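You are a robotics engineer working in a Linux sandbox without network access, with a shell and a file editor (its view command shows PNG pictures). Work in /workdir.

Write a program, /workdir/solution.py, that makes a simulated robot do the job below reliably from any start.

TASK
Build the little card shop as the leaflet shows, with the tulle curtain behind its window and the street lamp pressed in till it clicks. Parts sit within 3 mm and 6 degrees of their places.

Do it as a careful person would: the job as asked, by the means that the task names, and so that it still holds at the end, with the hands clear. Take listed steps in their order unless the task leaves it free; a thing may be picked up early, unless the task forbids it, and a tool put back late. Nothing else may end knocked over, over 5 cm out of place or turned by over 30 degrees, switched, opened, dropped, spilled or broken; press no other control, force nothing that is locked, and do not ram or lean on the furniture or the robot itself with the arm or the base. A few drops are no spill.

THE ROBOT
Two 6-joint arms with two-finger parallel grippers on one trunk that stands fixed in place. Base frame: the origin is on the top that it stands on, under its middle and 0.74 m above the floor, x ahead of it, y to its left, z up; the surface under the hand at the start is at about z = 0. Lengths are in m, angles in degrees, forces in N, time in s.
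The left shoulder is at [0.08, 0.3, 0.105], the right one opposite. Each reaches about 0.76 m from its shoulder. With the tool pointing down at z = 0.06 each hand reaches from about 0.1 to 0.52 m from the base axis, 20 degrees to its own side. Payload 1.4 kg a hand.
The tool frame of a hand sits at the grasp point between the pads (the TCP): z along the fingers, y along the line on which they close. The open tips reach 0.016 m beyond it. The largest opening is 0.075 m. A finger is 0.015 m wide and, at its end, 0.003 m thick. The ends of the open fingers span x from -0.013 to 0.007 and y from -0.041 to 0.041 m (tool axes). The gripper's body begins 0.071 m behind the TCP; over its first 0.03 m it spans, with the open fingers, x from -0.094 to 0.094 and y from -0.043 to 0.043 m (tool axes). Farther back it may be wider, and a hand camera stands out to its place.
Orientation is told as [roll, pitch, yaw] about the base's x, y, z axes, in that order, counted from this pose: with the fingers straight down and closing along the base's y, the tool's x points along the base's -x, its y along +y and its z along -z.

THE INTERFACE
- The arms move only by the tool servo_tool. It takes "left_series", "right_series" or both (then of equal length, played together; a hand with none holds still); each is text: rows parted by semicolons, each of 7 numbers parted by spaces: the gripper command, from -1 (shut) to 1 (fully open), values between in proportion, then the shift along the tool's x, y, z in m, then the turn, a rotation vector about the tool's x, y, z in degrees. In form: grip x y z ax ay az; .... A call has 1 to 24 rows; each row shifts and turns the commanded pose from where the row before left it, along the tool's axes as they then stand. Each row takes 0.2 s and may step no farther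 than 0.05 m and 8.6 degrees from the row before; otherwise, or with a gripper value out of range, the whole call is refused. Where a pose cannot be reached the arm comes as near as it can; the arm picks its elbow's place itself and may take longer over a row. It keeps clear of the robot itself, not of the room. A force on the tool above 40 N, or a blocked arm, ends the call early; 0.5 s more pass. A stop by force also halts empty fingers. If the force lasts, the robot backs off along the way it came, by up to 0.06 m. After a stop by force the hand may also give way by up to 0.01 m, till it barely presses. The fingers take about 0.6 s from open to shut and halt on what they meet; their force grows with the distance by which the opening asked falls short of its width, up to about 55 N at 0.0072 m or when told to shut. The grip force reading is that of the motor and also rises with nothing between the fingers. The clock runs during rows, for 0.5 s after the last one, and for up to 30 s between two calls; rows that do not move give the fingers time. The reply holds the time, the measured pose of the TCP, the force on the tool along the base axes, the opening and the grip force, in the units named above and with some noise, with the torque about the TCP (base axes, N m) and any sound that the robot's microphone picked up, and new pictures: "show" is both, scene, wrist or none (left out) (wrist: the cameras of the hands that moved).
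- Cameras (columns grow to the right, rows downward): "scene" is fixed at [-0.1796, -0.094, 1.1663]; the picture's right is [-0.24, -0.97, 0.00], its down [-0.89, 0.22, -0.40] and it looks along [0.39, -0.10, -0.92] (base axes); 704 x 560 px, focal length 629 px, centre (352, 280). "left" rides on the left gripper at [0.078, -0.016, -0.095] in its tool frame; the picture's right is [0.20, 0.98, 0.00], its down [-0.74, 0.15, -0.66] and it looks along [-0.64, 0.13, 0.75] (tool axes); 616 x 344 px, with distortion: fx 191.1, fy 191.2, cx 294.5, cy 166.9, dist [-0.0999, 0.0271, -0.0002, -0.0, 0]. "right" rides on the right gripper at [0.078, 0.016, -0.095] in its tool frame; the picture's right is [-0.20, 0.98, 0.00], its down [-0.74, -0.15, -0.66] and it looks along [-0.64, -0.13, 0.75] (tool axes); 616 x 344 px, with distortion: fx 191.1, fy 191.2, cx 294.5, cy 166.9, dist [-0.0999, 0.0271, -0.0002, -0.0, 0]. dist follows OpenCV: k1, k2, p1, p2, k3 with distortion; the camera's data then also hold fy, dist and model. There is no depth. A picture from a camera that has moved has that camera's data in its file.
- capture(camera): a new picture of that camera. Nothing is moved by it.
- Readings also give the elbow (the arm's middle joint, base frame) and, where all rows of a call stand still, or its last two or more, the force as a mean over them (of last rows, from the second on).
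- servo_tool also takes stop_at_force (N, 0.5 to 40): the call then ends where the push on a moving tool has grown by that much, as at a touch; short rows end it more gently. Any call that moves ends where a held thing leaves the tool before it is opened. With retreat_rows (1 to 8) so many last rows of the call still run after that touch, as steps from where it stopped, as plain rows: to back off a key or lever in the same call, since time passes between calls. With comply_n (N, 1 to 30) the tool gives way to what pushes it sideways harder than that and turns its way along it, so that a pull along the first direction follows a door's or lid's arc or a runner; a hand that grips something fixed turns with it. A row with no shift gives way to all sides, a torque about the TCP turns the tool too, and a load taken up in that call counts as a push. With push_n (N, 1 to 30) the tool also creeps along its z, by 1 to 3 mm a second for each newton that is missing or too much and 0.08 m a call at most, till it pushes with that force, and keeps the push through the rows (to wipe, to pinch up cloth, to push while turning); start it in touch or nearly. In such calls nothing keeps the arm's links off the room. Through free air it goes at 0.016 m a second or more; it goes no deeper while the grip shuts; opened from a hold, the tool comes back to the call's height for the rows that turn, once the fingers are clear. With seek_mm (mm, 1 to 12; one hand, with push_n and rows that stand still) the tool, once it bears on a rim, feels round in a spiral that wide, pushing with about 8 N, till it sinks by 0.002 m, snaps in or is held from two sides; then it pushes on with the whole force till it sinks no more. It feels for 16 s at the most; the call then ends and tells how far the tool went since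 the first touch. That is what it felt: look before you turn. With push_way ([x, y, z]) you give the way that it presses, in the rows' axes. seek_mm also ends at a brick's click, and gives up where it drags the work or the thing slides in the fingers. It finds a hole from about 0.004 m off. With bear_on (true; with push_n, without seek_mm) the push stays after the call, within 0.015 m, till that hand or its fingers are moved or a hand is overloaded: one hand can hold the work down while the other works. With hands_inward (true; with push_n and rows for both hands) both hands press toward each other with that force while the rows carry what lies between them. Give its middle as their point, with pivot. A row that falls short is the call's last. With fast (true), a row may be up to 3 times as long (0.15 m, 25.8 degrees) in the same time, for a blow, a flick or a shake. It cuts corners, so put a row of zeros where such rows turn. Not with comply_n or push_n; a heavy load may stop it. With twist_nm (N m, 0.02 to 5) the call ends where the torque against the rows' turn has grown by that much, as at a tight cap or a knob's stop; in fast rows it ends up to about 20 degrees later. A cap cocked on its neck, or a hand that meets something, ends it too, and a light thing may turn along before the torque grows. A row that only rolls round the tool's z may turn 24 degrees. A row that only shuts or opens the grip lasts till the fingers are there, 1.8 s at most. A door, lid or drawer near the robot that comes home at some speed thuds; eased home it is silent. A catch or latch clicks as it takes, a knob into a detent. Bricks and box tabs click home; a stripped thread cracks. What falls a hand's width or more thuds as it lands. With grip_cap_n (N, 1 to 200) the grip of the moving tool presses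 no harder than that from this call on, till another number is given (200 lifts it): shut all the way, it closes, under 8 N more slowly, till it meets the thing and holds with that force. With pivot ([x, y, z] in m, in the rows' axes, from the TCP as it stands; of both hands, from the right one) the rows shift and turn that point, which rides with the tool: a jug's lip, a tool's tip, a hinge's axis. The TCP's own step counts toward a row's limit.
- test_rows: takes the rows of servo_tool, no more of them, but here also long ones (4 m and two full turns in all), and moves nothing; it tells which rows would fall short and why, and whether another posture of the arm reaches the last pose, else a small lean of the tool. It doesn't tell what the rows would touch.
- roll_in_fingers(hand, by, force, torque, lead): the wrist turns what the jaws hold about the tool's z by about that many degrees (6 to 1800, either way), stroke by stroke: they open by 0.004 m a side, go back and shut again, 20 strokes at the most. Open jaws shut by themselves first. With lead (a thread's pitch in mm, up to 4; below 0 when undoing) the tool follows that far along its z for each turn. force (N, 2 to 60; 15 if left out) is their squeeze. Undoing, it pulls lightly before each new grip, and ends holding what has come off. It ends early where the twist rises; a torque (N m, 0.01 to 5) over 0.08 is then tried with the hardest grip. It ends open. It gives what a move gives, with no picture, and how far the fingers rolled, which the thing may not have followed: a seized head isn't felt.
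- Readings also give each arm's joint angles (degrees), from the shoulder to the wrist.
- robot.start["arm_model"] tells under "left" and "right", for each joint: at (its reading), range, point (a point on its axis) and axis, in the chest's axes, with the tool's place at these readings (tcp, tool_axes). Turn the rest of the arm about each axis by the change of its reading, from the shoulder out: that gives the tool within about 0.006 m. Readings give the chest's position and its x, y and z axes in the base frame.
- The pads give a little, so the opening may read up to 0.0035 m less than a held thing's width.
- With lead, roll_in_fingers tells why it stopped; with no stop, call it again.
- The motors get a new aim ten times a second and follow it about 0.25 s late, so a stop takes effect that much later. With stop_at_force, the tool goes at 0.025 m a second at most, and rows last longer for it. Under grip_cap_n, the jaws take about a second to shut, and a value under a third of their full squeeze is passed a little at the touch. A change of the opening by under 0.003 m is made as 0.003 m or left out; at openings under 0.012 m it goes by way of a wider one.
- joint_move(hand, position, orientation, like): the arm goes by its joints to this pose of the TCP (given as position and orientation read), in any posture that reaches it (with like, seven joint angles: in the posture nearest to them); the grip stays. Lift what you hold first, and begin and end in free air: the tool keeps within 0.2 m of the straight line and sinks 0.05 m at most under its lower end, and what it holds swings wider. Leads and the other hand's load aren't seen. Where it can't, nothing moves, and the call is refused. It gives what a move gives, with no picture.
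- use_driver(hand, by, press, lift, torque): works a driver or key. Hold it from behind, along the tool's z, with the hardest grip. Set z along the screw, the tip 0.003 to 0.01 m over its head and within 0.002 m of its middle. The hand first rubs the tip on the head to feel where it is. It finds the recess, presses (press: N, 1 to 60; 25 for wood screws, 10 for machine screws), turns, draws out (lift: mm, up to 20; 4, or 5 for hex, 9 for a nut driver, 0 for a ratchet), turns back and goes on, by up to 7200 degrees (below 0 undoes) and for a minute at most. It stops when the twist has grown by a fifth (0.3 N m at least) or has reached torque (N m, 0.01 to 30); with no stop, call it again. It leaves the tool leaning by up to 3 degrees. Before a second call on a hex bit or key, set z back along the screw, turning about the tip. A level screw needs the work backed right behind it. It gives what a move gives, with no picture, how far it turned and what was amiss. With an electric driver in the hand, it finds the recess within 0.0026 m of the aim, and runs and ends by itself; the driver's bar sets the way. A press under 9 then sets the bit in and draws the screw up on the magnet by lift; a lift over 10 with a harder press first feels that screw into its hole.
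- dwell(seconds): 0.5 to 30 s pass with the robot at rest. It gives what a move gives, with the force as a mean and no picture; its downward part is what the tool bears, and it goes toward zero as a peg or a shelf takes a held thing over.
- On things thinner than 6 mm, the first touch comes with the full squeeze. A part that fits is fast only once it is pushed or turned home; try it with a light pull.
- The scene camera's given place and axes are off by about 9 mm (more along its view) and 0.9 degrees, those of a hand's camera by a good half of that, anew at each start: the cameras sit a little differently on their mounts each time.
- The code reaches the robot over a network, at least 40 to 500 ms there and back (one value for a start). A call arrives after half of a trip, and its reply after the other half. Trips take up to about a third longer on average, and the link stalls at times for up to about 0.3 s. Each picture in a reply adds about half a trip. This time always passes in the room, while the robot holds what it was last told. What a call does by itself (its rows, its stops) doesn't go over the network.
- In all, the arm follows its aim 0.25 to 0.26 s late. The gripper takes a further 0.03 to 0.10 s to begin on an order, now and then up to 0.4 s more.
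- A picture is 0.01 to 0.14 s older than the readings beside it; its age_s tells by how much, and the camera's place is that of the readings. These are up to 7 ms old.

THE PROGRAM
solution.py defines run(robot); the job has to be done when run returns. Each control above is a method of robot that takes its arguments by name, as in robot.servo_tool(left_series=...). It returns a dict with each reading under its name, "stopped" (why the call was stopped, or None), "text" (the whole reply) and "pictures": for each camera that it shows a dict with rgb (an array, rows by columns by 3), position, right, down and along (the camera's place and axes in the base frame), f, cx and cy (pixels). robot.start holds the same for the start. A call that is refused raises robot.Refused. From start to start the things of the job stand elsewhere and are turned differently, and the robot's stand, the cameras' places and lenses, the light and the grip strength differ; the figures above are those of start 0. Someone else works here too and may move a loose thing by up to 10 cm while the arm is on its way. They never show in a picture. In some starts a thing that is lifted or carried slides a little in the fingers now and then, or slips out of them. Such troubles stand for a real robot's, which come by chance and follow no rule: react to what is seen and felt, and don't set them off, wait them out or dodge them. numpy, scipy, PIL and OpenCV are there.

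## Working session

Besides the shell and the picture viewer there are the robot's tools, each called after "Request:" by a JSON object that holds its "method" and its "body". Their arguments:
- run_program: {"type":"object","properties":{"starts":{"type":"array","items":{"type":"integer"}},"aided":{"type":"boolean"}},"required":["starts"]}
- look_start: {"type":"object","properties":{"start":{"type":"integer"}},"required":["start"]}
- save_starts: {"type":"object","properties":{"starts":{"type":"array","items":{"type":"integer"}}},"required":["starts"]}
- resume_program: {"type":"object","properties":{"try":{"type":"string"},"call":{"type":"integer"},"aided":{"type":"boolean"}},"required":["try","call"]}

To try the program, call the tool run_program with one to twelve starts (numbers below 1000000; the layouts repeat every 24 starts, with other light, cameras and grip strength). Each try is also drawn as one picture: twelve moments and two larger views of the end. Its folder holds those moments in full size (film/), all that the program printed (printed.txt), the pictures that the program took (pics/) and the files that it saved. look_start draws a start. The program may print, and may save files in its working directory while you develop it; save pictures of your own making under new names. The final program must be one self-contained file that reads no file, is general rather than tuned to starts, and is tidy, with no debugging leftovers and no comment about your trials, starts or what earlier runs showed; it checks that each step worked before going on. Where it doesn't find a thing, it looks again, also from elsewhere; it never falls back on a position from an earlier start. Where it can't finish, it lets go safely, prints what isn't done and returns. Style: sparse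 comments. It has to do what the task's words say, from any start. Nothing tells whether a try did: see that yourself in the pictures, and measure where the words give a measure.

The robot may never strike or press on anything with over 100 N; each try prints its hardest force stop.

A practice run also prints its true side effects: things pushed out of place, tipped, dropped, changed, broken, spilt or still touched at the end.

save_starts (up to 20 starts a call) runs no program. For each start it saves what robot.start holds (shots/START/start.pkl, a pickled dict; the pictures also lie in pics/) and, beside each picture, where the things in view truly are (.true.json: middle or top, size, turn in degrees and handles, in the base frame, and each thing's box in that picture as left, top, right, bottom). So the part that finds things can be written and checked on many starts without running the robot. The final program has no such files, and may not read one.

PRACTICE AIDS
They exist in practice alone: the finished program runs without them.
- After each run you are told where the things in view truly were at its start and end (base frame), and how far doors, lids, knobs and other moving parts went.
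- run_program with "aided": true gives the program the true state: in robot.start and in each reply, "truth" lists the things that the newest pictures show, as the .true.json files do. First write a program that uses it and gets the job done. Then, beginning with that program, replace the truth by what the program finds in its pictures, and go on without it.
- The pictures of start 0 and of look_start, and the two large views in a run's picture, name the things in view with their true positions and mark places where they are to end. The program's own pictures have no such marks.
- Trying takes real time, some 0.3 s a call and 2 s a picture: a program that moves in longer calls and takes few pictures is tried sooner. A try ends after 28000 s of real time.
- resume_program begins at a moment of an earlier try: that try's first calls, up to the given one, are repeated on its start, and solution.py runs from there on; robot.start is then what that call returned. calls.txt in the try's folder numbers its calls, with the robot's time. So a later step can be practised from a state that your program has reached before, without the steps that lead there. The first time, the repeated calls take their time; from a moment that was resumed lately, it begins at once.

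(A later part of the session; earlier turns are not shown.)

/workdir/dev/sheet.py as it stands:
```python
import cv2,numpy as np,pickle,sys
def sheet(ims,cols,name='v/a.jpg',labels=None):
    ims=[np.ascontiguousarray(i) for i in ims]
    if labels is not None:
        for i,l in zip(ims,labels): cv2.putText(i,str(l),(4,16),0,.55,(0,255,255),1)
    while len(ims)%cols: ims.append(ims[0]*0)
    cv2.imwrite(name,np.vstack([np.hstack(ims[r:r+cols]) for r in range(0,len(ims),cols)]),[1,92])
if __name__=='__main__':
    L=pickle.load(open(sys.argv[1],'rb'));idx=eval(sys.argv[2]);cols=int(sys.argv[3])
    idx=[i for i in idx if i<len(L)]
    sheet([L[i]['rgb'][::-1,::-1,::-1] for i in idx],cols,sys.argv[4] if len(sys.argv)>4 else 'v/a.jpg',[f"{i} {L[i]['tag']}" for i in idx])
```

```bash
cd /workdir && cat dev/hook.py; ls dev dev/tmp; nproc; free -g | head -2; df -h /workdir | tail -1
```

```text
# ================================================================ dev
import pickle, time
np.set_printoptions(precision=2, suppress=True, linewidth=170)
LOG = []; TAG = ['']; TRUTH = {}
NAMES = {'counter': 'little shop counter', 'dress form': 'little dress form', 'lamp': 'little street lamp', 'roof': 'lattice roof',
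         'chimney': 'brick chimney', 'left pot': 'little rose pot', 'right pot': 'little rose pot', 'curtain': 'tulle curtain',
         'rear wall': 'striped rear wall', 'left wall': 'short side wall', 'right wall': 'short side wall', 'gate': 'arched gate',
         'front wall': 'shop front wall', 'sign': 'roof sign', 'plinth': 'shop plinth'}
B = [None]


def note_truth(r):
    d = {}
    for t in r.get('truth') or []:
        T = shift(t['centre'][0] * 1000, t['centre'][1] * 1000, t['foot_top_z'][0] * 1000) @ turn('z', t['yaw'])
        if not any(np.linalg.norm(T - U) < 3 for U, _ in d.get(t['name'], [])):
            d.setdefault(t['name'], []).append((T, t))
    TRUTH.update(d)
    return d


def _look(self):
    r = self.robot.capture(camera='right'); p = dict(r['pictures']['right']); note_truth(r); b = B[0]
    v = View(p, self.gap, self.model); v.index = len(LOG)
    p.update(tag=TAG[0], gap=self.gap / 1000, truth=r.get('truth'), q=self.q, aim=self.aim, model=self.model.values,
             things={t.name: (t.pose, t.local if t is b.load else None) for t in [b.plinth, b.rack] + b.parts if t.local is not None and (t.base is not b.rack or b.rack.local is not None)}, n=COUNT[0], site=b.site.pose if b.load else None, shown=getattr(b, 'shown', None))
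    LOG.append(p)
    return v
Arm.look = _look


def true_in_plinth(name, near=None):
    P = TRUTH['shop plinth'][0][0]
    l = [(vector(inv(P) @ T)[[0, 1, 2, 5]], t['tilt']) for T, t in TRUTH.get(NAMES[name], [])]
    return l if near is None or not l else min(l, key=lambda x: np.linalg.norm(x[0][:2] - near[:2, 3]))


def extra(r):
    return [l[:230] for l in r['text'].split('\n') if not l.startswith(('left', 'chest', 'right_', 't:', 'truth', 'right joints'))]


CALLS = []; STATES = {}; RESUME = None; COUNT = [0]


class Spy:
    def __init__(self, robot): self._r = robot
    def __getattr__(self, k):
        f = getattr(self._r, k)
        if k not in ('servo_tool', 'capture', 'joint_move', 'dwell', 'test_rows'): return f
        def g(**kw):
            COUNT[0] += 1
            r = f(**kw)
            if k not in ('capture', 'test_rows'):
                CALLS.append(dict(n=COUNT[0], kind=k, tag=TAG[0], t=r['t'], force=r['right_ft_force'], torque=r['right_wrist_torque'], gap=r['right_finger_gap'], extra=extra(r), stopped=r['stopped'],
                                  joints=r['right_joint angles'], opts={a: v for a, v in kw.items() if a != 'right_series'}))
                if r['stopped'] or CALLS[-1]['extra']: print('   !! call', COUNT[0], r['stopped'], CALLS[-1]['extra'])
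            return r
        return g


_send = Arm.send
def _send2(self, path, **o):
    r = _send(self, path, **o); CALLS[-1].update(aim=self.aim.copy(), q=self.q.copy(), sag=self.sag.copy())
    return r
Arm.send = _send2


def snapshot(b):
    a = b.arm
    STATES[COUNT[0]] = pickle.loads(pickle.dumps(dict(n=COUNT[0], tag=TAG[0], model=a.model.values, arm={k: getattr(a, k) for k in ('aim', 'sag', 'opening', 'in_step', 'clicked')}, load=b.load and b.load.name,
        b={k: v for k, v in vars(b).items() if k in ('shown', 'grip', 'margin', 'grasp', 'twist', 'shaken', 'roomy')}, unchecked=[p.name for p in b.unchecked], imprint=vars(b.imprint) if b.load else None, flags={t.name: (t.seated, t.dropped, t.sway, t.bias, t.settings) for t in b.parts}, truth=TRUTH,
        things={t.name: ('arm' if t.base is a else t.base and t.base.name, t.local) for t in [b.plinth, b.rack] + b.parts},
        site=b.load and (b.site.host and b.site.host.name, b.site.mouth, b.site.depth, b.site.attitude))))
    return COUNT[0]


def restore(b, S):
    a = b.arm; a.model = Kinematics(S['model']); vars(a).update(S['arm']); vars(b).update(S['b']); COUNT[0] = S['n']; TRUTH.update(S['truth'])
    by = {t.name: t for t in [b.plinth, b.rack] + b.parts}; by['arm'] = a; by[None] = None
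    for n, (base, local) in S['things'].items(): by[n].base, by[n].local = by[base], local
    if S['site']: b.site = Site(by[S['site'][0]], *S['site'][1:])
    b.load = by[S['load']]; b.unchecked = [by[n] for n in S.get('unchecked', [])]
    for n, f in S['flags'].items(): by[n].seated, by[n].dropped, by[n].sway, by[n].bias, by[n].settings = f
    b.origin = Site(None, (0, 0, 0), 0)
    if b.load: b.imprint = Imprint.__new__(Imprint); vars(b.imprint).update(S['imprint'])


def save():
    for i in range(0, min(len(LOG), 500), 50): pickle.dump(LOG[i:i + 50], open('log%03d.pkl' % i, 'wb'))
    pickle.dump((CALLS, STATES), open('calls.pkl', 'wb'))
dev:
_state.py
base0.py
cam0.py
chk.py
d9.py
e1.py
e2.py
e3.py
e4.py
e5.py
ed.py
fin.py
hook.py
inj.sh
lib.py
off.py
resume.py
rl.py
sheet.py
sum.py
tmp
x1.py
x10.py
x11.py
x12.py
x13.py
x14.py
x15.py
x16.py
x17.py
x18.py
x2.py
x3.py
x4.py
x5.py
x6.py
x7.py
x8.py
x9.py

dev/tmp:
c1.py
c2.py
cl.py
d4.py
d5.py
d6.py
e0.py
e1.py
e2.py
e3.py
e4.py
e5.py
f1.py
f2.py
f3.py
f4.py
f5.py
f6.py
f7.py
g0.py
g1.py
h1.py
h2.py
h3.py
h4.py
h5.py
h6.py
j1.py
j2.py
k1.py
k2.py
l1.py
p1.py
p2.py
p3.py
p4.py
r1.py
r2.py
s1.py
s2.py
s3.py
s4.py
t1.py
t2.py
t3.py
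v1.py
v2.py
v3.py
v4.py
v5.py
v6.py
v7.py
w0.py
w1.py
w2.py
z1.py
2
               total        used        free      shared  buff/cache   available
Mem:               3           0           3           0           0           3
/dev/vda        252G   29G   53G  36% /
```

```bash
cd /workdir && for f in dev/inj.sh dev/resume.py dev/off.py dev/rl.py dev/x13.py dev/x17.py dev/tmp/v6.py; do echo "#### $f"; cat $f; done; head -c 300 dev/_state.py; echo; head -5 dev/x1[0-6].py dev/x[789].py | cut -c1-200
```

```text
#### dev/inj.sh
for f in runs/$1_*/dev.txt; do echo -n $f; grep -E "^DROP|^FOUND|GIVE UP|^Trouble|^Stopping|^The " $f | grep -v ": dropped" | sed 's/Trouble with the //; s/stopped in row.*(right hand): //' | cut -c1-50 | uniq -c | awk '{$1=($1>1?"x"$1:"");printf "%s |",$0}' | sed 's/ DROP/\n  /g; s/FOUND //g' | cut -c1-400; echo; done
#### dev/resume.py
"""usage: resume.py RUN CALL -> dev/_state.py"""
import sys,pickle,glob,base64
C,S=pickle.load(open(glob.glob(f'/workdir/runs/{sys.argv[1]}/calls.pkl')[0],'rb'))
print(sorted(S))
open('/workdir/dev/_state.py','w').write('\nimport base64\nRESUME = pickle.loads(base64.b64decode(%r))\n'%base64.b64encode(pickle.dumps(S[int(sys.argv[2])])))
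#### dev/off.py
"""offline builder from a logged picture or snapshot"""
from rl import *
class Fake:
    start=pickle.load(open('/workdir/shots/0/start.pkl','rb'))
    def servo_tool(self,**k): return dict(self.start,stopped=None,text="")
    def test_rows(self,**k): return {'text':'ok'}
def from_pic(p):
    b=Builder(Fake());b.margin=14;b.arm.model=Kinematics(p['model']);b.arm.q=b.arm.aim=p['q'];b.arm.gap=b.arm.opening=p['gap']*1000
    th=p['things'];b.plinth.put(th['plinth'][0]);b.rack.put(th['rack'][0])
    b.parts=[t for t in b.parts if t.name in th]
    for t in b.parts:
        T,loc=th[t.name]
        if loc is not None: t.base,t.local,b.load=b.arm,loc,t
        elif np.linalg.norm((T-t.home.pose)[:3,3])<12: t.put(T,t.home.host);t.seated=True
        elif t.slot and abs(T[2,3]-6)<3: t.put(T,b.rack)
        else: t.put(T)
    b.by={t.name:t for t in b.parts}
    return b
def from_state(run,n):
    S=pickle.load(open(f'/workdir/runs/{rn(run)}/calls.pkl','rb'))[1];S=S[min(S,key=lambda k:abs(k-n))]
    b=Builder(Fake());a=b.arm;b.margin=14;a.model=Kinematics(S['model']);vars(a).update(S['arm']);a.q=a.aim
    by={t.name:t for t in [b.plinth,b.rack]+b.parts};b.by=dict(by);by['arm']=a;by[None]=None
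    for n,(base,local) in S['things'].items(): by[n].base,by[n].local=by[base],local
    b.load=by[S['load']]
    for n,f in S['flags'].items(): by[n].seated,by[n].dropped=f[:2]
    return b
#### dev/rl.py
from lib import *
def rn(run):
    a=run.strip('/').split('_');return glob.glob('/workdir/runs/%03d_*%s'%(int(a[0]),'start'+a[1].replace('start','') if len(a)>1 else ''))[0].split('/')[-1]
def load(run):
    L=[p for f in sorted(glob.glob(f'/workdir/runs/{rn(run)}/log*.pkl')) for p in pickle.load(open(f,'rb'))]
    class Lazy(dict):
        def __missing__(s,i):
            p=L[i];v=View(p,p['gap']*1000,Kinematics(p['model']));v.p=p;s[i]=v;return v
    return L,Lazy()
def calls(run): return pickle.load(open(f'/workdir/runs/{rn(run)}/calls.pkl','rb'))[0]
_pl=Thing('plinth',PLINTH);KIT={p.name:p for p in kit(_pl,Thing('rack',RACK))};SH={n:p.shape for n,p in KIT.items()};SH.update(plinth=PLINTH,rack=RACK)
def scr(v,*but): return [v.fingers]+[(SH[n],T) for n,(T,_) in v.p['things'].items() if n not in but]
def whole(v,names,S=2.9):
    pts=[]
    for n,col in zip(names,[(0,255,0),(255,0,255),(0,255,255),(255,255,0)]*4):
        T=v.p['things'][n][0];p,_=v.outline(SH[n],T,scr(v,n));pts.append((v.pixel(apply(inv(v.camera)@T,p)),col))
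    return zoom(v,np.array([[0,0],[615,343]]),S=S,pad=0,pts=pts)
NAMES = {'counter': 'little shop counter', 'dress form': 'little dress form', 'lamp': 'little street lamp', 'roof': 'lattice roof',
         'chimney': 'brick chimney', 'left pot': 'little rose pot', 'right pot': 'little rose pot', 'curtain': 'tulle curtain',
         'rear wall': 'striped rear wall', 'left wall': 'short side wall', 'right wall': 'short side wall', 'gate': 'arched gate',
         'front wall': 'shop front wall', 'sign': 'roof sign', 'plinth': 'shop plinth'}
def tr(p,name): return [t for t in p['truth'] or [] if t['name']==NAMES[name]]
def true_centre(p,name):
    """true centre of the held part in my world, by way of the plinth"""
    P=tr(p,'plinth');t=tr(p,name)
    if not P or not t: return None
    t=max(t,key=lambda t:t['centre'][2]);P=P[0];Pt=shift(P['centre'][0]*1000,P['centre'][1]*1000,0)@turn('z',P['yaw'])
    return apply(p['things']['plinth'][0]@inv(Pt),[np.array(t['centre'])*1000])[0]
def episodes(L):
    out={}
    for i,p in enumerate(L):
        if p['tag'] in KIT: out.setdefault(p['tag'],[]).append(i)
    return out
def true_local(L,V,name,idx):
    """true centre in the hand frame"""
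    c=[apply(inv(V[i].hand),[true_centre(L[i],name)])[0] for i in idx if L[i]['things'][name][1] is not None and i>=idx[0]+5 and true_centre(L[i],name) is not None]
    return np.mean(c,0) if c else None
SURVEYS=['020_start%d/'%s for s in (1,2,3,4,9,11,14,16,18,21,22,23)]
def survey(run):
    """views re-placed with the calibrated model, and true poses in my world"""
    L=pickle.load(open(glob.glob(f'/workdir/runs/{run}log.pkl')[0],'rb'));m=Kinematics(L[19]['model'])
    V=[View(p,p['gap']*1000,m) for p in L[:19]];T={}
    for p in L[:20]:
        for t in p['truth'] or []:
            U=shift(t['centre'][0]*1000,t['centre'][1]*1000,t['foot_top_z'][0]*1000)@turn('z',t['yaw'])
            l=T.setdefault(t['name'],[]);k=[i for i,W in enumerate(l) if np.linalg.norm(W-U)<3]
            if not k: l.append(U)
    P=L[19]['things']['plinth'][0];Q=T['shop plinth'][-1]
    a=np.angle(complex(*(P[:2,3]-BASE[:2]))/complex(*(Q[:2,3]-BASE[:2])),deg=True);A=shift(*BASE)@turn('z',a)@shift(*-BASE);A=P@inv(Q)
    out={n:[A@U for U in T.get(NAMES[n],[])] for n in NAMES}
    out['rack']=[A@level(T['shop front wall'][0],0)@shift(0,-56)];out['plinth']=[P]
    return V,out,m
#### dev/x13.py

import builtins
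def print(*a): builtins.print(*a, file=OUT, flush=True)
def save(): pickle.dump((CALLS, STATES), open('calls.pkl', 'wb'))
def tl(b, name='curtain'):
    b.arm.look(); LOG.clear(); t = true_in_plinth(name, np.eye(4)); home = {'curtain': -8, 'gate': -39}[name]
    return '%2d(y%+.1f w%+.0f)' % (t[1], t[0][1] - home, wrap(t[0][3] * 2) / 2)

def twist(b, angle):
    T = b.load.pose
    goal = T @ turn('z', angle - yaw_of(inv(b.site.pose) @ T))
    b.arm.go([b.carry_to(U) for U in straight(T, goal, 2)], free=False)

def bump(b, speeds):
    arm = b.arm; arm.opening = 26; out = []
    for side in (0, 180):
        H = b.plinth.pose @ shift(-72, 62, 108) @ turn('z', side) @ DOWN
        if arm.model.room(arm.model.joints(H)) > 4: break
    way = b.way_down(H, H[:3, 3]); b.travel(way[0]); b.track_plinth(arm.look())
    H = b.plinth.pose @ shift(-72, 62, 108) @ turn('z', side) @ DOWN; arm.go(b.way_down(H, H[:3, 3]))
    for speed in speeds:
        for a, c in ((0, 10), (10, -10), (-10, 0)):
            ys = np.linspace(a, c, int(abs(c - a) / speed / .2) + 2)[1:]
            arm.go([b.joints(H @ shift(y=y), H[:3, 3]) for y in ys], free=False)
        out.append(tl(b))
    b.rise()
    return out

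def cap(b, n):
    b.arm.send([b.arm.aim] * 4, grip_cap_n=n); return 'cap %.1f/%.1f' % (b.arm.reply['right_grip_force'], b.arm.gap)

def wait(b, n): b.arm.send([b.arm.aim] * n)

def lean(b, part):
    v = b.arm.look(); LOG.clear(); t = true_in_plinth('curtain', np.eye(4)); S = b.site.pose
    T, sup = fit(part.shape, S, [(v, EYE, b.screens(v, part))], (0, span(1, .5), 0, span(12, .5), 0, 0), (.5, .6, .3, 8, .3, 1), .7, shift(z=4))
    top = apply(inv(S) @ T, [(0, 0, 78)])[0]
    return '%2d(%+.1f w%+.0f)' % (t[1], top[1], wrap(t[0][3] * 2) / 2)

def turn_to(b, hand, angle, step=2):
    arm = b.arm; P = shift(*apply(hand, [(-5, 0, 0)])[0]); goal = P @ turn('z', angle) @ inv(P) @ hand
    with contextlib.suppress(Trouble):
        arm.go([b.joints(U, U[:3, 3]) for U in straight(arm.pose, goal, step)], free=False)

def run(robot):
    global OUT; OUT = open('dev.txt', 'w')
    robot = Spy(robot); b = B[0] = Builder(robot); arm = b.arm; b.failed = []
    try:
        b.survey(); part = b.parts[2]; b.wedge = lambda: None
        b.fetch(part); loc = part.local; b.set_in(); g = inv(loc); g[:3, 3] = np.sign(g[0, 3]) * 18, 0, 77
        k0 = int(abs(robot.start['right_position'][0]) * 1e5); t2 = '0'
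        for trial in range(28):
            mode = ['N1', 'N2', 'N3', 'N4'][(trial + k0) % 4]
            H = part.pose @ g; arm.opening = 40
            b.travel(b.way_down(H, H[:3, 3])[0]); b.track_plinth(arm.look()); H = part.pose @ g
            arm.go(b.way_down(H, H[:3, 3])); b.track_plinth(arm.look()); P0 = TRUTH['shop plinth'][0][0]
            if int(t2[:2]) < 8:
                arm.fingers(14); U = H @ shift(y=b.random.choice([-11, 11])); arm.go(b.joints(U, U[:3, 3]), free=False); arm.fingers(40); arm.go(b.joints(H, H[:3, 3]))
            at = b.site.pose @ shift(*g[:3, 3])
            virtual = Thing('v', CURTAIN); virtual.base = arm; virtual.local = inv(g) @ shift(*g[:3, 3]); b.load = virtual
            b.take_aim(at); r = vector(inv(at) @ virtual.pose); b.load = None; arm.ease(); c = ''
            if mode == 'N3': arm.fingers(0); arm.fingers(14)
            arm.fingers(5.5 if mode == 'N2' else 4.5)
            if mode == 'N4':
                hand = arm.pose; turn_to(b, hand, 14); c = tl(b); turn_to(b, hand, 0, 1.5)
            wait(b, 12); gap = arm.gap; t0 = tl(b)
            arm.fingers(14); t1 = tl(b)
            b.rise(); t2 = tl(b)
            print(mode, '%.1f' % gap, 'y%+.1f' % r[1], 'pl%.0f' % yaw_of(inv(P0) @ TRUTH['shop plinth'][0][0]), c, t0, t1[:2], t2[:2], *(['B', bump(b, (25,))[0][:2]] if int(t2[:2]) < 5 and mode > 'N2' else ()))
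    except Exception:
        import traceback; print('CRASH', traceback.format_exc()[-300:])
    finally:
        save(); OUT.close()
#### dev/x17.py

def plan2(self, part, away):
    arm=self.arm; m=arm.model; obs=self.obstacles(part); site=part.home.pose
    side,tilt,z=grid(np.arange(0,360,7.5),span(55,5),[27,32]).T
    poses=shift(0,0,z)@turn('z',side)@turn('y',tilt)@DOWN
    hands=site@poses
    q,lean=within_reach(m,hands,np.tile(site[:3,3],(len(hands),1)),4)
    k=np.flatnonzero(np.isfinite(q).all(1))
    sp=Space(m,obs,30)
    cl=np.min([separation(s,m.pose(q[k])@T,sp.obstacles) for s,T in sp.bodies],0);ff=sp.from_foot(q[k])
    ok=(cl>1)&(ff>-5);k,cl,ff=k[ok],cl[ok],ff[ok]
    o=np.argsort(-(np.minimum(cl,4)*3+np.minimum(ff,22)))[:60];res={}
    for op in (34,29,21):
        arm.fingers(op)
        for i in o:
            try: way=sp.column(q[k[i]],self.ceiling())[::-1]
            except NoWay: res.setdefault(i,[]).append('noway');continue
            path = np.vstack([np.linspace(arm.aim, way[0], 9)[:-1], np.subtract(way[-17:], arm.sag)])
            t=arm.robot.test_rows(right_series=';'.join(servo_rows(path, arm.opening)))['text']
            res.setdefault(i,[]).append('%d:%s %s'%(len(path)-1,re.findall(r'\d+',t.split('(')[0]),re.findall(r'by ([\d.]+) m',t)))
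    print(t)
    for i in o: print(side[k[i]],tilt[k[i]],z[k[i]],'cl %.1f ff %.0f'%(cl[i],ff[i]),q[k[i]].round(),*res[i])
    raise KeyError
Builder.plan = plan2
#### dev/tmp/v6.py
import sys;sys.path.insert(0,'/workdir/dev')
from rl import *
ims=[]
for a in sys.argv[1:]:
    if a[0].isalpha(): name=a
    elif '_' in a: L,V=load(a)
    else:
        v=V[int(a)];T=v.p['things'][name][0]
        c=v.pixel(apply(inv(v.camera)@T,SH[name].corners));m=(c.min(0)+c.max(0))/2;r=max((c.max(0)-c.min(0)).max()/2+8,22)
        im=cv2.resize(zoom(v,np.array([m-r,m+r]),S=220/(2*r),pad=0,pts=[]),(220,220));cv2.putText(im,a,(3,15),0,.5,(0,255,255));ims.append(im)
ims+=[ims[0]*0]*(-len(ims)%7)
cv2.imwrite('/tmp/o.png',np.vstack([np.hstack(ims[i:i+7]) for i in range(0,len(ims),7)]))

import base64
RESUME = pickle.loads(base64.b64decode(b'gASVnyUAAAAAAAB9lCiMAW6UTRUCjAN0YWeUjAlyaWdodCBwb3SUjAVtb2RlbJSMFm51bXB5Ll9jb3JlLm11bHRpYXJyYXmUjAxfcmVjb25zdHJ1Y3SUk5SMBW51bXB5lIwHbmRhcnJheZSTlEsAhZRDAWKUh5RSlChLAUsPhZRoCIwFZHR5cGWUk5SMAmY4lImIh5RSlChLA4wBPJROTk5K/////0r/////SwB0lGKJQ3ibymXm
==> dev/x10.py <==
_h = Builder.hindrance
def _h2(self, part, pose, depth, grasp, play):
    r = _h(self, part, pose, depth, grasp, play)
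    if r: print('   hindrance', r, vector(pose @ grasp @ DOWN).round(0))
    return r

==> dev/x11.py <==

import builtins
def print(*a): builtins.print(*a, file=OUT, flush=True)
def save(): pickle.dump((CALLS, STATES), open('calls.pkl', 'wb'))
def tl(b, name='curtain'):

==> dev/x12.py <==

import builtins
def print(*a): builtins.print(*a, file=OUT, flush=True)
def save(): pickle.dump((CALLS, STATES), open('calls.pkl', 'wb'))
def tl(b, name='curtain'):

==> dev/x13.py <==

import builtins
def print(*a): builtins.print(*a, file=OUT, flush=True)
def save(): pickle.dump((CALLS, STATES), open('calls.pkl', 'wb'))
def tl(b, name='curtain'):

==> dev/x14.py <==

import builtins
def print(*a): builtins.print(*a, file=OUT, flush=True)
def save(): pickle.dump((CALLS, STATES), open('calls.pkl', 'wb'))
def tl(b, name='curtain'):

==> dev/x15.py <==


def run(robot):
    arm = Arm(robot); R = np.arange(95, 20, -5.)
    for gap, z, back in ((30, 56, 0), (30, 56, 11), (39, 56, 11), (36, 22, 11)):

==> dev/x16.py <==

def click_in2(self):
    arm, lamp = self.arm, self.load
    arm.ease(); arm.ease()
    arm.fingers(28)

==> dev/x7.py <==

# drop injection
DROP = {'counter', 'dress form', 'left pot', 'right pot', 'lamp', 'roof', 'chimney'}
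ARMED = [None]; PHASE = ['']; RNG = [None]
def phase(name, label, cls=Builder):

==> dev/x8.py <==

# drop injection: in the slot or right over the mouth
DROP = {'counter': 'mouth', 'dress form': 'mouth', 'curtain': 'lift', 'rear wall': 'lift', 'left wall': 'mouth', 'gate': 'mouth', 'front wall': 'lift', 'left pot': 'mouth', 'lamp': 'mouth', 'sign': 'l
def _drop(b, where):
    if DROP.get(b.load.name) != where: return

==> dev/x9.py <==

# card drops: where do they land?
ARMED = [None]; PHASE = ['']; RNG = [None]
def phase(name, label, cls=Builder):
    f = getattr(cls, name)
```

```bash
cd /workdir && cat src/g_arm.py; sed -n 1,178p src/a_geom.py
```

```text
# ---------------------------------------------------------------- motion

LAG = np.array([.2, .45, .42, .27, .4, .33])
FOLDED = np.array([0, 10, 70, 80, 90, 0.])
MOST_SAG = np.array([.6, 2, 3, 1.5, .6, .6])
STIFFNESS = np.array([80, 80, 80, 40, 10, 10.])
SIDESTEPS = np.vstack([(0, 0)] + [circle(r, 0, sides=10)[:, :2] for r in (7, 15, 25, 36)])


class Trouble(Exception):
    """A step did not go as it should."""


class NoWay(Trouble):
    """A motion could not be planned."""


class Astray(Trouble):
    def __init__(self, thing):
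        super().__init__(f'the {thing.name} is not where it was')
        self.thing = thing


def servo_rows(path, opening):
    poses = MOTORS.pose(path)
    return ['%.4f %.6f %.6f %.6f %.4f %.4f %.4f' % (min(opening / 37.5 - 1, 1), *v[:3] / 1000, *v[3:])
            for v in vector(inv(poses[:-1]) @ poses[1:])]


class Arm:
    """The right arm; q is what its motors read and aim what they were last told.

    clicked tells whether the lamp has been heard to snap in, and not to pop out since.
    """

    def __init__(self, robot):
        self.robot, self.model, self.clicked = robot, Kinematics(USUAL), False
        self.note(robot.start)
        self.aim, self.opening = self.q, self.gap
        self.sag, self.in_step = np.array([0, .45, -.5, .2, 0, 0]), False

    def note(self, reply):
        roll, pitch, yaw = reply['right_orientation']
        self.q = MOTORS.joints(shift(*np.asarray(reply['right_position']) * 1000) @ turn('z', yaw)
                               @ turn('y', pitch) @ turn('x', roll) @ DOWN)
        self.gap, self.reply = max(reply['right_finger_gap'] * 1000, 0), reply
        for sound in re.findall(r'\b(snap|click|pop)', reply.get('text', '')):
            self.clicked = sound != 'pop'

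    @property
    def pose(self):
        return self.model.pose(self.q)

    def send(self, path, **options):
        """Plays joint angles as rows, with more rows between those far apart; tells whether all were reached."""
        aims, reached = [self.aim], True
        for q in np.reshape(path, (-1, 6)):
            step = vector(inv(MOTORS.pose(aims[-1])) @ MOTORS.pose(q))
            size = max(np.linalg.norm(step[:3]) / 32, np.linalg.norm(step[3:]) / 7,
                       np.abs(q - aims[-1]).max() / 8)
            aims.extend(np.linspace(aims[-1], q, int(size) + 2)[1:])
        rows = servo_rows(aims, self.opening)
        for i in range(0, len(rows), 24):
            self.note(self.robot.servo_tool(right_series=';'.join(rows[i:i + 24]), **options))
            if self.reply['stopped']:
                self.aim, self.in_step = self.q, False
                row = re.search(r'row (\d+).*left the tool', self.reply['stopped'])
                if row and self.opening:
                    # Open fingers that only leant on a thing have lost nothing.
                    return self.send(aims[i + int(row[1]):], **options)
                raise Trouble(self.reply['stopped'])
            reached &= 'out of reach' not in self.reply['text']
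        self.aim, self.in_step = (aims[-1], self.in_step) if reached else (self.q - self.sag, False)
        return reached

    def go(self, path, free=True, **options):
        """Follows a path, allowing for each joint's sag and friction; in free air it learns the sag."""
        path = np.reshape(path, (-1, 6))
        steps = np.diff(np.vstack([self.q, path]), axis=0)
        if self.send(path - self.sag + LAG * np.clip(steps / .12, -1, 1), **options) and free:
            self.learn(self.q - path[-1], .6 * (np.abs(steps[-1]) > .4))
        if free and np.linalg.norm(self.pose[:3, 3] - self.model.pose(path[-1])[:3, 3]) > 18:
            self.in_step = False
            raise Trouble('the hand did not get where it was sent')

    def falls_short(self, route, way, margin):
        """Asks the robot whether its own body comes within a margin of barring a way at the end of a route."""
        route, hands = route[np.linspace(0, len(route) - 1, 10).astype(int)], self.model.pose(way[-14:])
        hands[:, :2, 3] += margin * unit(BASE[:2] - hands[:, :2, 3])
        rows = servo_rows(np.vstack([self.aim, route, self.model.joints(hands) - self.sag]), self.opening)
        text = self.robot.test_rows(right_series=';'.join(rows))['text']
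        return any(int(row) > len(route) for row in re.findall(r'\d+', text.split('(')[0]))

    def learn(self, error, gain):
        """Adds to the sag, but not what a nearly straight elbow makes of a tiny error in reach."""
        straight = np.clip((60 - self.q[2]) / 20, 0, 1)
        error = error - straight * error[2] * np.array([0, -.5, 1, -.5, 0, 0])
        self.sag = np.clip(self.sag + gain * error, -MOST_SAG, MOST_SAG)

    def nudge(self, step):
        """Moves some joints by a little, each with a run-up, while friction holds the others."""
        q, moved = self.q + step, step != 0
        rest = np.where(moved, q - self.sag, self.aim)
        self.send(rest + moved * (LAG * np.c_[[-1, -1, 1, 1, 0]] - np.c_[[.5, .5, 0, 0, 0]]))
        self.learn(self.q - q, .4 * moved)

    def ease(self):
        """Takes the strain off the joints."""
        self.send(self.q - self.sag)

    def dip(self, angle):
        """Turns the shoulder alone, which lowers or raises the hand along a known arc."""
        aim = np.tile(self.aim, (3, 1))
        aim[:, 1] = self.q[1] - self.sag[1] + np.sign(angle) * LAG[1] + angle * np.array([.4, .8, 1])
        self.send(aim)

    def press(self, point, force):
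        """Bears straight down with a force at a frame fixed to the tool."""
        down = -(self.pose @ point)[2, :3]
        turns = np.degrees(np.degrees(force * down @ self.model.jacobian(self.q, point)[:3] / 1000) / STIFFNESS)
        self.send(np.linspace(self.aim, self.q - self.sag + turns + LAG * np.clip(turns, -1, 1), 4)[1:])

    def set_aim(self):
        """Ties the servo's aim, which creeps over many rows, to a known pose; for free air only."""
        aim = self.q - self.sag
        T = MOTORS.pose(aim)
        angles = Rotation.from_matrix((T @ DOWN)[:3, :3]).as_euler('xyz', degrees=True)
        with contextlib.suppress(self.robot.Refused):
            self.note(self.robot.joint_move(hand='right', position=(T[:3, 3] / 1000).tolist(),
                                            orientation=angles.tolist(), like=self.reply['right_joint angles']))
            self.aim, self.in_step = aim, True

    def fingers(self, opening):
        self.opening = opening
        self.send(self.aim, grip_cap_n=200)

    def slacken(self):
        """Holds on with hardly any force."""
        self.send([self.aim] * 4, grip_cap_n=1)

    def look(self):
        return View(self.robot.capture(camera='right')['pictures']['right'], self.gap, self.model)


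def within_reach(model, hands, pivots, most):
    """Leans poses outward about the pivots by as little as the joints allow.

    Gives the joint angles (NaN where no lean will do) and the lean.
    """
    angles = np.arange(0, most + .1, .4)
    wrist = (hands @ inv(WRIST_TO_TCP))[..., :3, 3] - BASE
    hinge = shift(*np.moveaxis(pivots, -1, 0)) @ turn('z', np.degrees(np.arctan2(wrist[..., 1], wrist[..., 0])))
    q = model.joints(hinge[..., None, :, :] @ turn('y', -angles) @ (inv(hinge) @ hands)[..., None, :, :])
    ok = model.room(q) > 1
    first = ok.argmax(-1)
    q = np.take_along_axis(q, first[..., None, None], -2)[..., 0, :]
    return np.where(ok.any(-1)[..., None], q, np.nan), angles[first]


def straight(a, b, step=8.):
    """Poses from a (left out) to b."""
    v = vector(inv(a) @ b)
    n = int(max(np.linalg.norm(v[:3]) / step, np.linalg.norm(v[3:]) / step * 2)) + 1
    return a @ frame(np.linspace(0, 1, n + 1)[1:, None] * v)


class Space:
    """Knows what stands in the way of the hand and its load."""

    def __init__(self, model, obstacles, gap, load=None):
        self.model, self.obstacles = model, obstacles + [(ROOM, np.eye(4))]
        self.bodies = [(hand_shape(round(gap)), np.eye(4)), (CAMERA, np.eye(4))] + ([load] if load else [])
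        self.corners = np.vstack([apply(T, shape.corners) for shape, T in self.bodies])

    def height(self, hands):
        return apply(hands, self.corners)[..., 2].min(-1)

    def from_foot(self, q):
        """How far the hand is from the arm's foot, and its camera from the upper arm."""
        shoulder, *_, hands = MOTORS.links(q)
        x, y, _ = apply(inv(shoulder) @ hands, [(75, 20, -126)])[:, 0].T
        return np.min([np.hypot(x - 22, y) - 29] + [separation(shape, hands @ T, [(ARM_FOOT, EYE)])
                                                    for shape, T in self.bodies if shape is not CAMERA], 0)

    def clearance(self, q):
        q = np.reshape(q, (-1, 6))
        shoulder, elbow, forearm, hands = self.model.links(q)
        out = [separation(shape, hands @ T, self.obstacles) for shape, T in self.bodies] + [self.from_foot(q)]
        bones = np.concatenate([apply(shoulder, grid([0], [0], range(100, 265, 40))),
                                apply(elbow, grid(range(0, 245, 40), [0], [50])),
                                forearm[:, None, :3, 3]], 1)
        out += [shape.distance(apply(inv(T), bones), 65).min(1) - 35 for shape, T in self.obstacles]
        return np.min(out, 0)

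    def clearance_between(self, a, b):
        """The least clearance on each of the ways from joint angles a to b."""
        return self.clearance(np.linspace(a, b, 5)[1:]).reshape(4, -1).min(0)

    def column(self, q, ceiling):
        """Joint angles that lift the hand from q till all of it is over the ceiling.

        It steps aside where the joints or the arm's foot do not let it go straight up.
        """
        path, T = [q], self.model.pose(q)
        foot = self.corners[apply(T, self.corners)[:, 2].argmin()]
        while self.height(T) < ceiling:
            ways = shift(*SIDESTEPS.T, min(15, ceiling + 1 - self.height(T))) @ T
            q, lean = within_reach(self.model, ways, apply(ways, [foot])[:, 0], 10)
            k = np.flatnonzero(np.isfinite(q).all(1))
            if not len(k) or len(path) > 20:
                raise NoWay('no way up for the hand')
            if k[0] or lean[0] > 3 or self.from_foot(q[:1])[0] < 30:
                cost = ((SIDESTEPS[k] ** 2).sum(1) / 200 + lean[k] / 3 - self.from_foot(q[k]) / 4
                        + 20 * np.exp(-self.clearance_between(path[-1], q[k]) / 2.5))
                k = k[cost.argsort()]
            path.append(q[k[0]])
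            T = self.model.pose(path[-1])

    def route(self, a, b, ceiling):
        """Joint angles from a to b, with the forearm raised so as to pass over everything."""
        need = min(self.clearance([a, b]).min(), 25) - 1
        floor = min(self.height(self.model.pose([a, b])).min(), ceiling) - 1
        direct = np.linspace(a, b, int(np.abs(b - a).max() / 6) + 2)
        bow = (np.sin(np.linspace(0, np.pi, len(direct)))[:, None] ** .6).round(6)
        paths = [direct - bow * [0, shoulder, elbow - shoulder * .7, 0, 0, 0]
                 for elbow, shoulder in sorted(grid(range(0, 41, 4), range(0, 31, 10)).tolist(), key=sum)]
        high = [np.r_[q[0], FOLDED[1:5], q[5]] for q in (a, b)]
        paths.append(np.vstack([np.linspace(*leg, 12) for leg in zip([a] + high, high + [b])]))
        for q in paths:
            if (self.model.room(q[1:]).min() > min(self.model.room(a), 0)
                    and self.height(self.model.pose(q)).min() > floor and self.clearance(q).min() > need):
                return q[1:]
        raise NoWay('no free way for the arm')
"""Builds the little card shop with the right arm and its hand camera.

Lengths are in mm and angles in degrees; poses are 4x4 matrices.
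"""
import contextlib
import functools
import itertools
import math
import re

import cv2
import numpy as np
from scipy.optimize import least_squares
from scipy.spatial import cKDTree
from scipy.spatial.transform import Rotation


# ---------------------------------------------------------------- poses

EYE = np.eye(4)


def shift(x=0., y=0., z=0.):
    x, y, z = np.broadcast_arrays(x, y, z)
    T = np.tile(np.eye(4), x.shape + (1, 1))
    T[..., :3, 3] = np.stack([x, y, z], -1)
    return T


def turn(axis, angle):
    a = np.radians(angle)
    i, j = {'x': (1, 2), 'y': (2, 0), 'z': (0, 1)}[axis]
    T = np.tile(np.eye(4), np.shape(a) + (1, 1))
    T[..., i, i] = T[..., j, j] = np.cos(a)
    T[..., j, i], T[..., i, j] = np.sin(a), -np.sin(a)
    return T


def frame(v):
    """Pose from a shift and a rotation vector."""
    v = np.asarray(v, float)
    T = shift(v[..., 0], v[..., 1], v[..., 2])
    R = Rotation.from_rotvec(v[..., 3:].reshape(-1, 3), degrees=True).as_matrix()
    T[..., :3, :3] = R.reshape(v.shape[:-1] + (3, 3))
    return T


def vector(T):
    w = Rotation.from_matrix(T[..., :3, :3].reshape(-1, 3, 3)).as_rotvec(degrees=True)
    return np.concatenate([T[..., :3, 3], w.reshape(T.shape[:-2] + (3,))], -1)


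def inv(T):
    U = T.copy()
    U[..., :3, :3] = np.swapaxes(T[..., :3, :3], -1, -2)
    U[..., :3, 3] = -(U[..., :3, :3] @ T[..., :3, 3:])[..., 0]
    return U


def apply(T, X):
    """Points (n, 3) under one pose or a stack of poses."""
    return np.asarray(X, float) @ np.swapaxes(T[..., :3, :3], -1, -2) + T[..., None, :3, 3]


def unit(v):
    return v / (np.linalg.norm(v, axis=-1, keepdims=True) + 1e-12)


def wrap(angle):
    return (angle + 180) % 360 - 180


def yaw_of(T):
    return np.degrees(np.arctan2(T[..., 1, 0], T[..., 0, 0]))


def tilt_of(T):
    return np.degrees(np.arccos(np.clip(T[..., 2, 2], -1, 1)))


def on_head(T):
    return tilt_of(T) > 135


def fallen(T):
    return tilt_of(T) > 25


def level(T, z):
    return shift(T[0, 3], T[1, 3], z) @ turn('z', yaw_of(T))


def grid(*axes):
    return np.stack(np.meshgrid(*axes, indexing='ij'), -1).reshape(-1, len(axes)).astype(float)


def span(reach, step):
    n = round(reach / step)
    return np.arange(-n, n + 1) * step


# ---------------------------------------------------------------- the arm

DOWN = turn('y', 180)
BASE = np.array([60., -300., 0.])
WRIST_TO_TCP = shift(44, 0, 166.3)
LOWEST = np.array([-148, -88, 27, -88, 2, -118.])
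HIGHEST = np.array([173, 118, 175, 88, 178, 118.])
MOUNT = np.array([[-.20277, -.73895, -.64252, 76.71], [.97923, -.15286, -.13323, 16.4],
                  [.00023, -.65619, .7546, -93.86], [0, 0, 0, 1]])
MOUNT = frame(vector(MOUNT))


def from_base(T):
    return np.linalg.norm(T[..., :2, 3] - BASE[:2], axis=-1)


class Kinematics:
    """The arm as its motors read it or, given a calibration, as it truly stands.

    A calibration holds six joint offsets, the camera's shift and turn on its mount,
    and the height and lean of the arm's stand.
    """

    def __init__(self, calibration=None):
        self.values = x = np.zeros(15) if calibration is None else calibration
        self.give = 0 if calibration is None else np.array([0, .35, 0, -.48, -.35, 0])
        self.mount = MOUNT @ frame(x[6:12])
        self.stand = shift(*BASE) @ shift(230) @ frame([0, 0, *x[12:], 0]) @ shift(-230)

    def error(self, q):
        lean = q - 90 * np.eye(6)[4]
        lean[..., 3] = q[..., 1:4].sum(-1) - 180
        return self.values[:6] + self.give * np.sin(np.radians(lean))

    def links(self, q):
        """Frames of the shoulder, elbow, forearm end and TCP."""
        q = np.asarray(q, float)
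        q = np.moveaxis(q + self.error(q), -1, 0)
        shoulder = self.stand @ turn('z', q[0]) @ shift(20, 0, 105) @ turn('y', q[1])
        elbow = shoulder @ shift(0, 0, 264) @ turn('y', q[2] - 90)
        forearm = elbow @ shift(245, 0, 60) @ turn('y', q[3] - 90)
        wrist = forearm @ shift(0, 0, -74) @ turn('x', 90 - q[4]) @ turn('z', -q[5]) @ DOWN
        return shoulder, elbow, forearm, wrist @ WRIST_TO_TCP

    def pose(self, q):
        return self.links(q)[-1]

    def joints(self, T):
        """Motor angles for poses of the TCP, NaN where out of reach."""
        W = inv(self.stand) @ T @ inv(WRIST_TO_TCP)
        x, y, z = np.moveaxis(W[..., :3, 3], -1, 0)
        swing = np.degrees(np.arctan2(y, x))
        M = turn('z', -swing) @ W @ DOWN
        pitch = np.arctan2(M[..., 0, 2], M[..., 2, 2])
        out, up = np.hypot(x, y) - 20 + 74 * np.sin(pitch), z - 105 + 74 * np.cos(pitch)
        a, b = 264, math.hypot(245, 60)
        cos = (out ** 2 + up ** 2 - a * a - b * b) / (2 * a * b)
        bend = np.arccos(np.where(np.abs(cos) < 1.01, cos.clip(-1, 1), np.nan))
        q2 = np.degrees(np.arctan2(out, up) - np.arctan2(b * np.sin(bend), a + b * np.cos(bend)))
        q3 = np.degrees(bend + math.atan2(60, 245))
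        q = np.stack([swing, q2, q3, np.degrees(pitch) + 180 - q2 - q3,
                      90 + np.degrees(np.arcsin(np.clip(M[..., 1, 2], -1, 1))),
                      -np.degrees(np.arctan2(M[..., 1, 0], M[..., 1, 1]))], -1)
        return q - self.error(q - self.values[:6])

    def room(self, q):
        """Degrees left to the nearest joint limit."""
        low = LOWEST + np.maximum(-self.values[:6] - 2, 0)
        high = HIGHEST - np.maximum(self.values[:6] - 2, 0)
        return np.nan_to_num(np.minimum(q - low, high - q).min(-1), nan=-99)

    def jacobian(self, q, point):
        """Motion, in its own axes, of a frame fixed to the tool, per degree of each joint."""
        return vector(inv(self.pose(q) @ point) @ self.pose(q + .01 * np.eye(6)) @ point).T / .01


MOTORS = Kinematics()
```

```bash
cd /workdir && cat dev/x9.py; grep -l "card drops: where" runs/*/solution.py | head -20; for f in $(grep -l "card drops: where" runs/*/solution.py); do cat $(dirname $f)/dev.txt | grep -v '^ \|^==' | cut -c1-170; done | head -70; cat dev/lib.py | head -40
```

```text
# card drops: where do they land?
ARMED = [None]; PHASE = ['']; RNG = [None]
def phase(name, label, cls=Builder):
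    f = getattr(cls, name)
    def g(self, *a, **k):
        PHASE[0] = label
        try: return f(self, *a, **k)
        finally: PHASE[0] = ''
    setattr(cls, name, g)
phase('lift', 'lift'); phase('line_up', 'line_up')
_send3 = Arm.send
def _send4(self, path, **o):
    path = np.reshape(path, (-1, 6))
    if ARMED[0] and ARMED[0][0] == PHASE[0] and (len(path) > 1 or PHASE[0] == 'lift'):
        ARMED[0][1] -= 1
        if ARMED[0][1] < 0:
            ARMED[0] = None; k = int(RNG[0].integers(len(path) // 3, len(path)))
            _send3(self, path[:k + 1]); b = B[0]
            print('DROP', b.load.name, PHASE[0], b.load.pose[:3, 3].round(0))
            self.opening = self.gap + 11; _send3(self, self.aim); self.opening = 0; _send3(self, self.aim)
            raise Trouble('dropped')
    return _send3(self, path, **o)
Arm.send = _send4
def _work2(self, due):
    RNG[0] = np.random.default_rng(int(abs(self.arm.q.sum()) * 1000))
    for part in [p for p in self.parts if p.slot]:
        TAG[0] = part.name
        ARMED[0] = [['lift', 1], ['lift', 1], ['lift', 1], ['line_up', 0], ['line_up', 1]][RNG[0].integers(5)]
        try:
            self.fetch(part); self.line_up()
        except Trouble as t: print('T', t)
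        near = part.pose[:3, 3] * [1, 1, 0]; self.load = None; self.parts.remove(part)
        try:
            self.arm.fingers(15); self.rise()
            self.circle_round(near + [0, 0, 20], 4, 260, 360)
        except Trouble as t: print('T', t)
        for T, t in TRUTH.get(NAMES[part.name], []):
            c = apply(self.plinth.pose @ inv(TRUTH['shop plinth'][0][0]), [np.array(t['centre']) * 1000])
            print('LAND', part.name, 'rack', apply(inv(self.rack.pose), c)[0].round(0), 'plinth', apply(inv(self.plinth.pose), c)[0].round(0)[:2], 'tilt', t['tilt'], 'pic', len(LOG), 'call', snapshot(self))
    raise Trouble('end')
Builder.work = _work2
runs/058_start1/solution.py
runs/058_start2/solution.py
runs/058_start3/solution.py
runs/058_start4/solution.py
runs/058_start5/solution.py
runs/058_start6/solution.py
DROP curtain lift [ 202. -214.   81.]
T dropped
LAND curtain rack [  38. -114.   44.] plinth [-140.  148.] tilt 5 pic 46 call 120
DROP rear wall line_up [ 374. -264.  128.]
T dropped
LAND rear wall rack [83. 52. 57.] plinth [ 30. 125.] tilt 18 pic 54 call 148
DROP left wall line_up [ 283. -241.  131.]
T dropped
LAND left wall rack [ 40. -58.  48.] plinth [-84. 154.] tilt 5 pic 62 call 177
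LAND left wall rack [58. 14. 56.] plinth [-11. 145.] tilt 99 pic 62 call 177
DROP right wall lift [ 257. -213.  123.]
T dropped
LAND right wall rack [ 39. -52.  48.] plinth [-78. 155.] tilt 5 pic 69 call 201
LAND right wall rack [58. 14. 56.] plinth [-11. 144.] tilt 99 pic 69 call 201
DROP gate lift [ 200. -123.  108.]
T dropped
LAND gate rack [ -51. -112.   41.] plinth [-148.  238.] tilt 0 pic 76 call 225
DROP front wall line_up [ 319. -398.  122.]
T dropped
LAND front wall rack [228.  25.  85.] plinth [ 21. -23.] tilt 90 pic 85 call 255
DROP sign line_up [ 348. -474.  127.]
T dropped
LAND sign rack [231. -13.  23.] plinth [-17. -29.] tilt 87 pic 93 call 284
Stopping: end.
Not done: counter, dress form, left pot, right pot, lamp, roof, chimney.
t 630.4 MB 377 cpu 29
DROP curtain lift [ 202. -172.   67.]
T dropped
LAND curtain rack [  40. -108.   44.] plinth [-175.  -63.] tilt 5 pic 46 call 121
DROP rear wall line_up [ 330. -309.  132.]
T dropped
LAND rear wall rack [222.  59.  67.] plinth [-16. 126.] tilt 90 pic 54 call 149
DROP left wall line_up [ 274. -285.  111.]
T dropped
LAND left wall rack [ 41. -52.  47.] plinth [-180.   -8.] tilt 2 pic 63 call 177
LAND left wall rack [152. -36.  57.] plinth [-72.  21.] tilt 0 pic 63 call 177
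DROP right wall lift [ 257. -169.   67.]
T dropped
LAND right wall rack [ 40. -57.  48.] plinth [-182.  -13.] tilt 5 pic 70 call 202
LAND right wall rack [153. -37.  58.] plinth [-72.  21.] tilt 0 pic 70 call 202
DROP gate lift [203. -83.  80.]
T dropped
LAND gate rack [ -49. -111.   40.] plinth [-262.  -79.] tilt 5 pic 77 call 227
DROP front wall lift [ 370. -135.   78.]
T dropped
LAND front wall rack [ 2. 59. 48.] plinth [-233.   97.] tilt 2 pic 84 call 251
DROP sign line_up [ 369. -641.   60.]
T dropped
LAND sign rack [526. 110.  11.] plinth [279. 214.] tilt 123 pic 93 call 281
Stopping: end.
Not done: counter, dress form, left pot, right pot, lamp, roof, chimney.
t 640.5 MB 372 cpu 28
DROP curtain line_up [ 188. -446.  138.]
T dropped
LAND curtain rack [129. -45.  12.] plinth [-72. -95.] tilt 95 pic 47 call 130
DROP rear wall line_up [ 266. -523.  125.]
T dropped
LAND rear wall rack [234. -54.  55.] plinth [-70.  10.] tilt 24 pic 55 call 157
DROP left wall lift [ 311. -235.  111.]
T dropped
LAND left wall rack [ 40. -55.  48.] plinth [ -54. -182.] tilt 2 pic 62 call 183
LAND left wall rack [-40.   3.  48.] plinth [-107. -266.] tilt 5 pic 62 call 183
DROP right wall lift [ 255. -312.   97.]
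T dropped
LAND right wall rack [ 39. -58.  47.] plinth [ -51. -183.] tilt 2 pic 69 call 208
LAND right wall rack [-39.   3.  48.] plinth [-107. -266.] tilt 5 pic 69 call 208
DROP gate lift [ 200. -224.   82.]
T dropped
LAND gate rack [ -53. -110.   39.] plinth [   8. -270.] tilt 2 pic 76 call 232
DROP front wall lift [ 366. -275.   66.]
import sys,pickle,glob,time
sys.path.insert(0,'/workdir/dev')
for _f in sorted(glob.glob('/workdir/src/[a-y]_*.py')): exec(compile(open(_f).read(),_f,'exec'))
np.set_printoptions(precision=2,suppress=True,linewidth=190)
from sheet import sheet
def zoom(v,uv,S=5,pad=15,size=None,pts=(),gam=.75,flip=True):
    lo=np.floor(uv.min(0)-pad).astype(int);hi=np.ceil(uv.max(0)+pad).astype(int)
    if size: c=(lo+hi)/2;S=min(size[0]/(hi[0]-lo[0]),size[1]/(hi[1]-lo[1]));lo=c-np.array(size)/S/2;wh=size
    else: wh=tuple(((hi-lo)*S).astype(int))
    A=np.array([[S,0,-lo[0]*S],[0,S,-lo[1]*S]],float)
    if flip: A=-A;A[:,2]+=np.array(wh)-1
    im=cv2.warpAffine((255*(v.rgb[...,::-1]/255)**gam).astype(np.uint8),A,tuple(int(x) for x in wh),flags=cv2.INTER_CUBIC)
    for P,col in pts:
        for p in P@A[:,:2].T+A[:,2]: cv2.circle(im,tuple((p*16).astype(int).tolist()),12,col,-1,cv2.LINE_AA,4)
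    return im
def param_fit(build,x,sig,groups,reaches=(4,2.5,2,1.5,1.5),h=.05):
    """build(x)->Shape ; groups: list of dict(T,prior,spread,sights). joint fit of shape params and poses"""
    x=np.array(x,float)+np.random.default_rng(0).uniform(.002,.01,len(x));x0=x.copy();n=len(x);N=n+6*len(groups);sig=np.array(sig,float)
    for reach in reaches:
        S=build(x);JJ=[];OO=[]
        dP=[]
        for i in range(n):
            # same sampling for the nudged shape
            S2=build(x+1e-5*np.eye(n)[i]);dP.append((S2.points-S.points)/1e-5 if S2.points.shape==S.points.shape else (S.points-build(x-1e-5*np.eye(n)[i]).points)/1e-5)
        dP=np.array(dP);tree=cKDTree(S.points)
        for g,G in enumerate(groups):
            for view,car,scr in G['sights']:
                T=car@G['T'];p,al=view.outline(S,T,scr)
                if not len(p): continue
                uv,nr,ln=view.project_edges(T,p,al);off,c=view.find_edges(uv,nr,reach);k=tree.query(p)[1];A=inv(view.camera)@T
                J=np.zeros((len(p),N));J[:,:n]=((view.pixel(apply(A,p+h*dP[:,k]))-uv)*nr).sum(-1).T/h
                J[:,n+6*g:n+6*g+6]=((view.pixel(apply(A@frame(h*np.eye(6)),p))-uv)*nr).sum(-1).T/h
                JJ.append(J);OO.append(np.c_[off,c*ln,ln])
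        J=np.vstack(JJ);off,w0,ln=np.vstack(OO).T
        s=np.concatenate([sig]+[G['spread'] for G in groups]);d=np.concatenate([x-x0]+[vector(inv(G['prior'])@G['T']) for G in groups]);st=np.zeros(N)
        for sc in np.array([1,.6,.4,.3,.3])*reach:
            w=w0/(1+((off-J@st)/sc)**2)**2;H=J.T*w@J+np.diag(1/s**2);st=np.linalg.solve(H,J.T*w@off-d/s**2)
        x=x+st[:n]
        for g,G in enumerate(groups): G['T']=G['T']@frame(st[n+6*g:n+6*g+6])
    print('support %.2f'%((w0*(np.abs(off-J@st)<.7)).sum()/ln.sum()),'x',x,'\n   sd',np.sqrt(np.diag(np.linalg.inv(H)))[:n])
```

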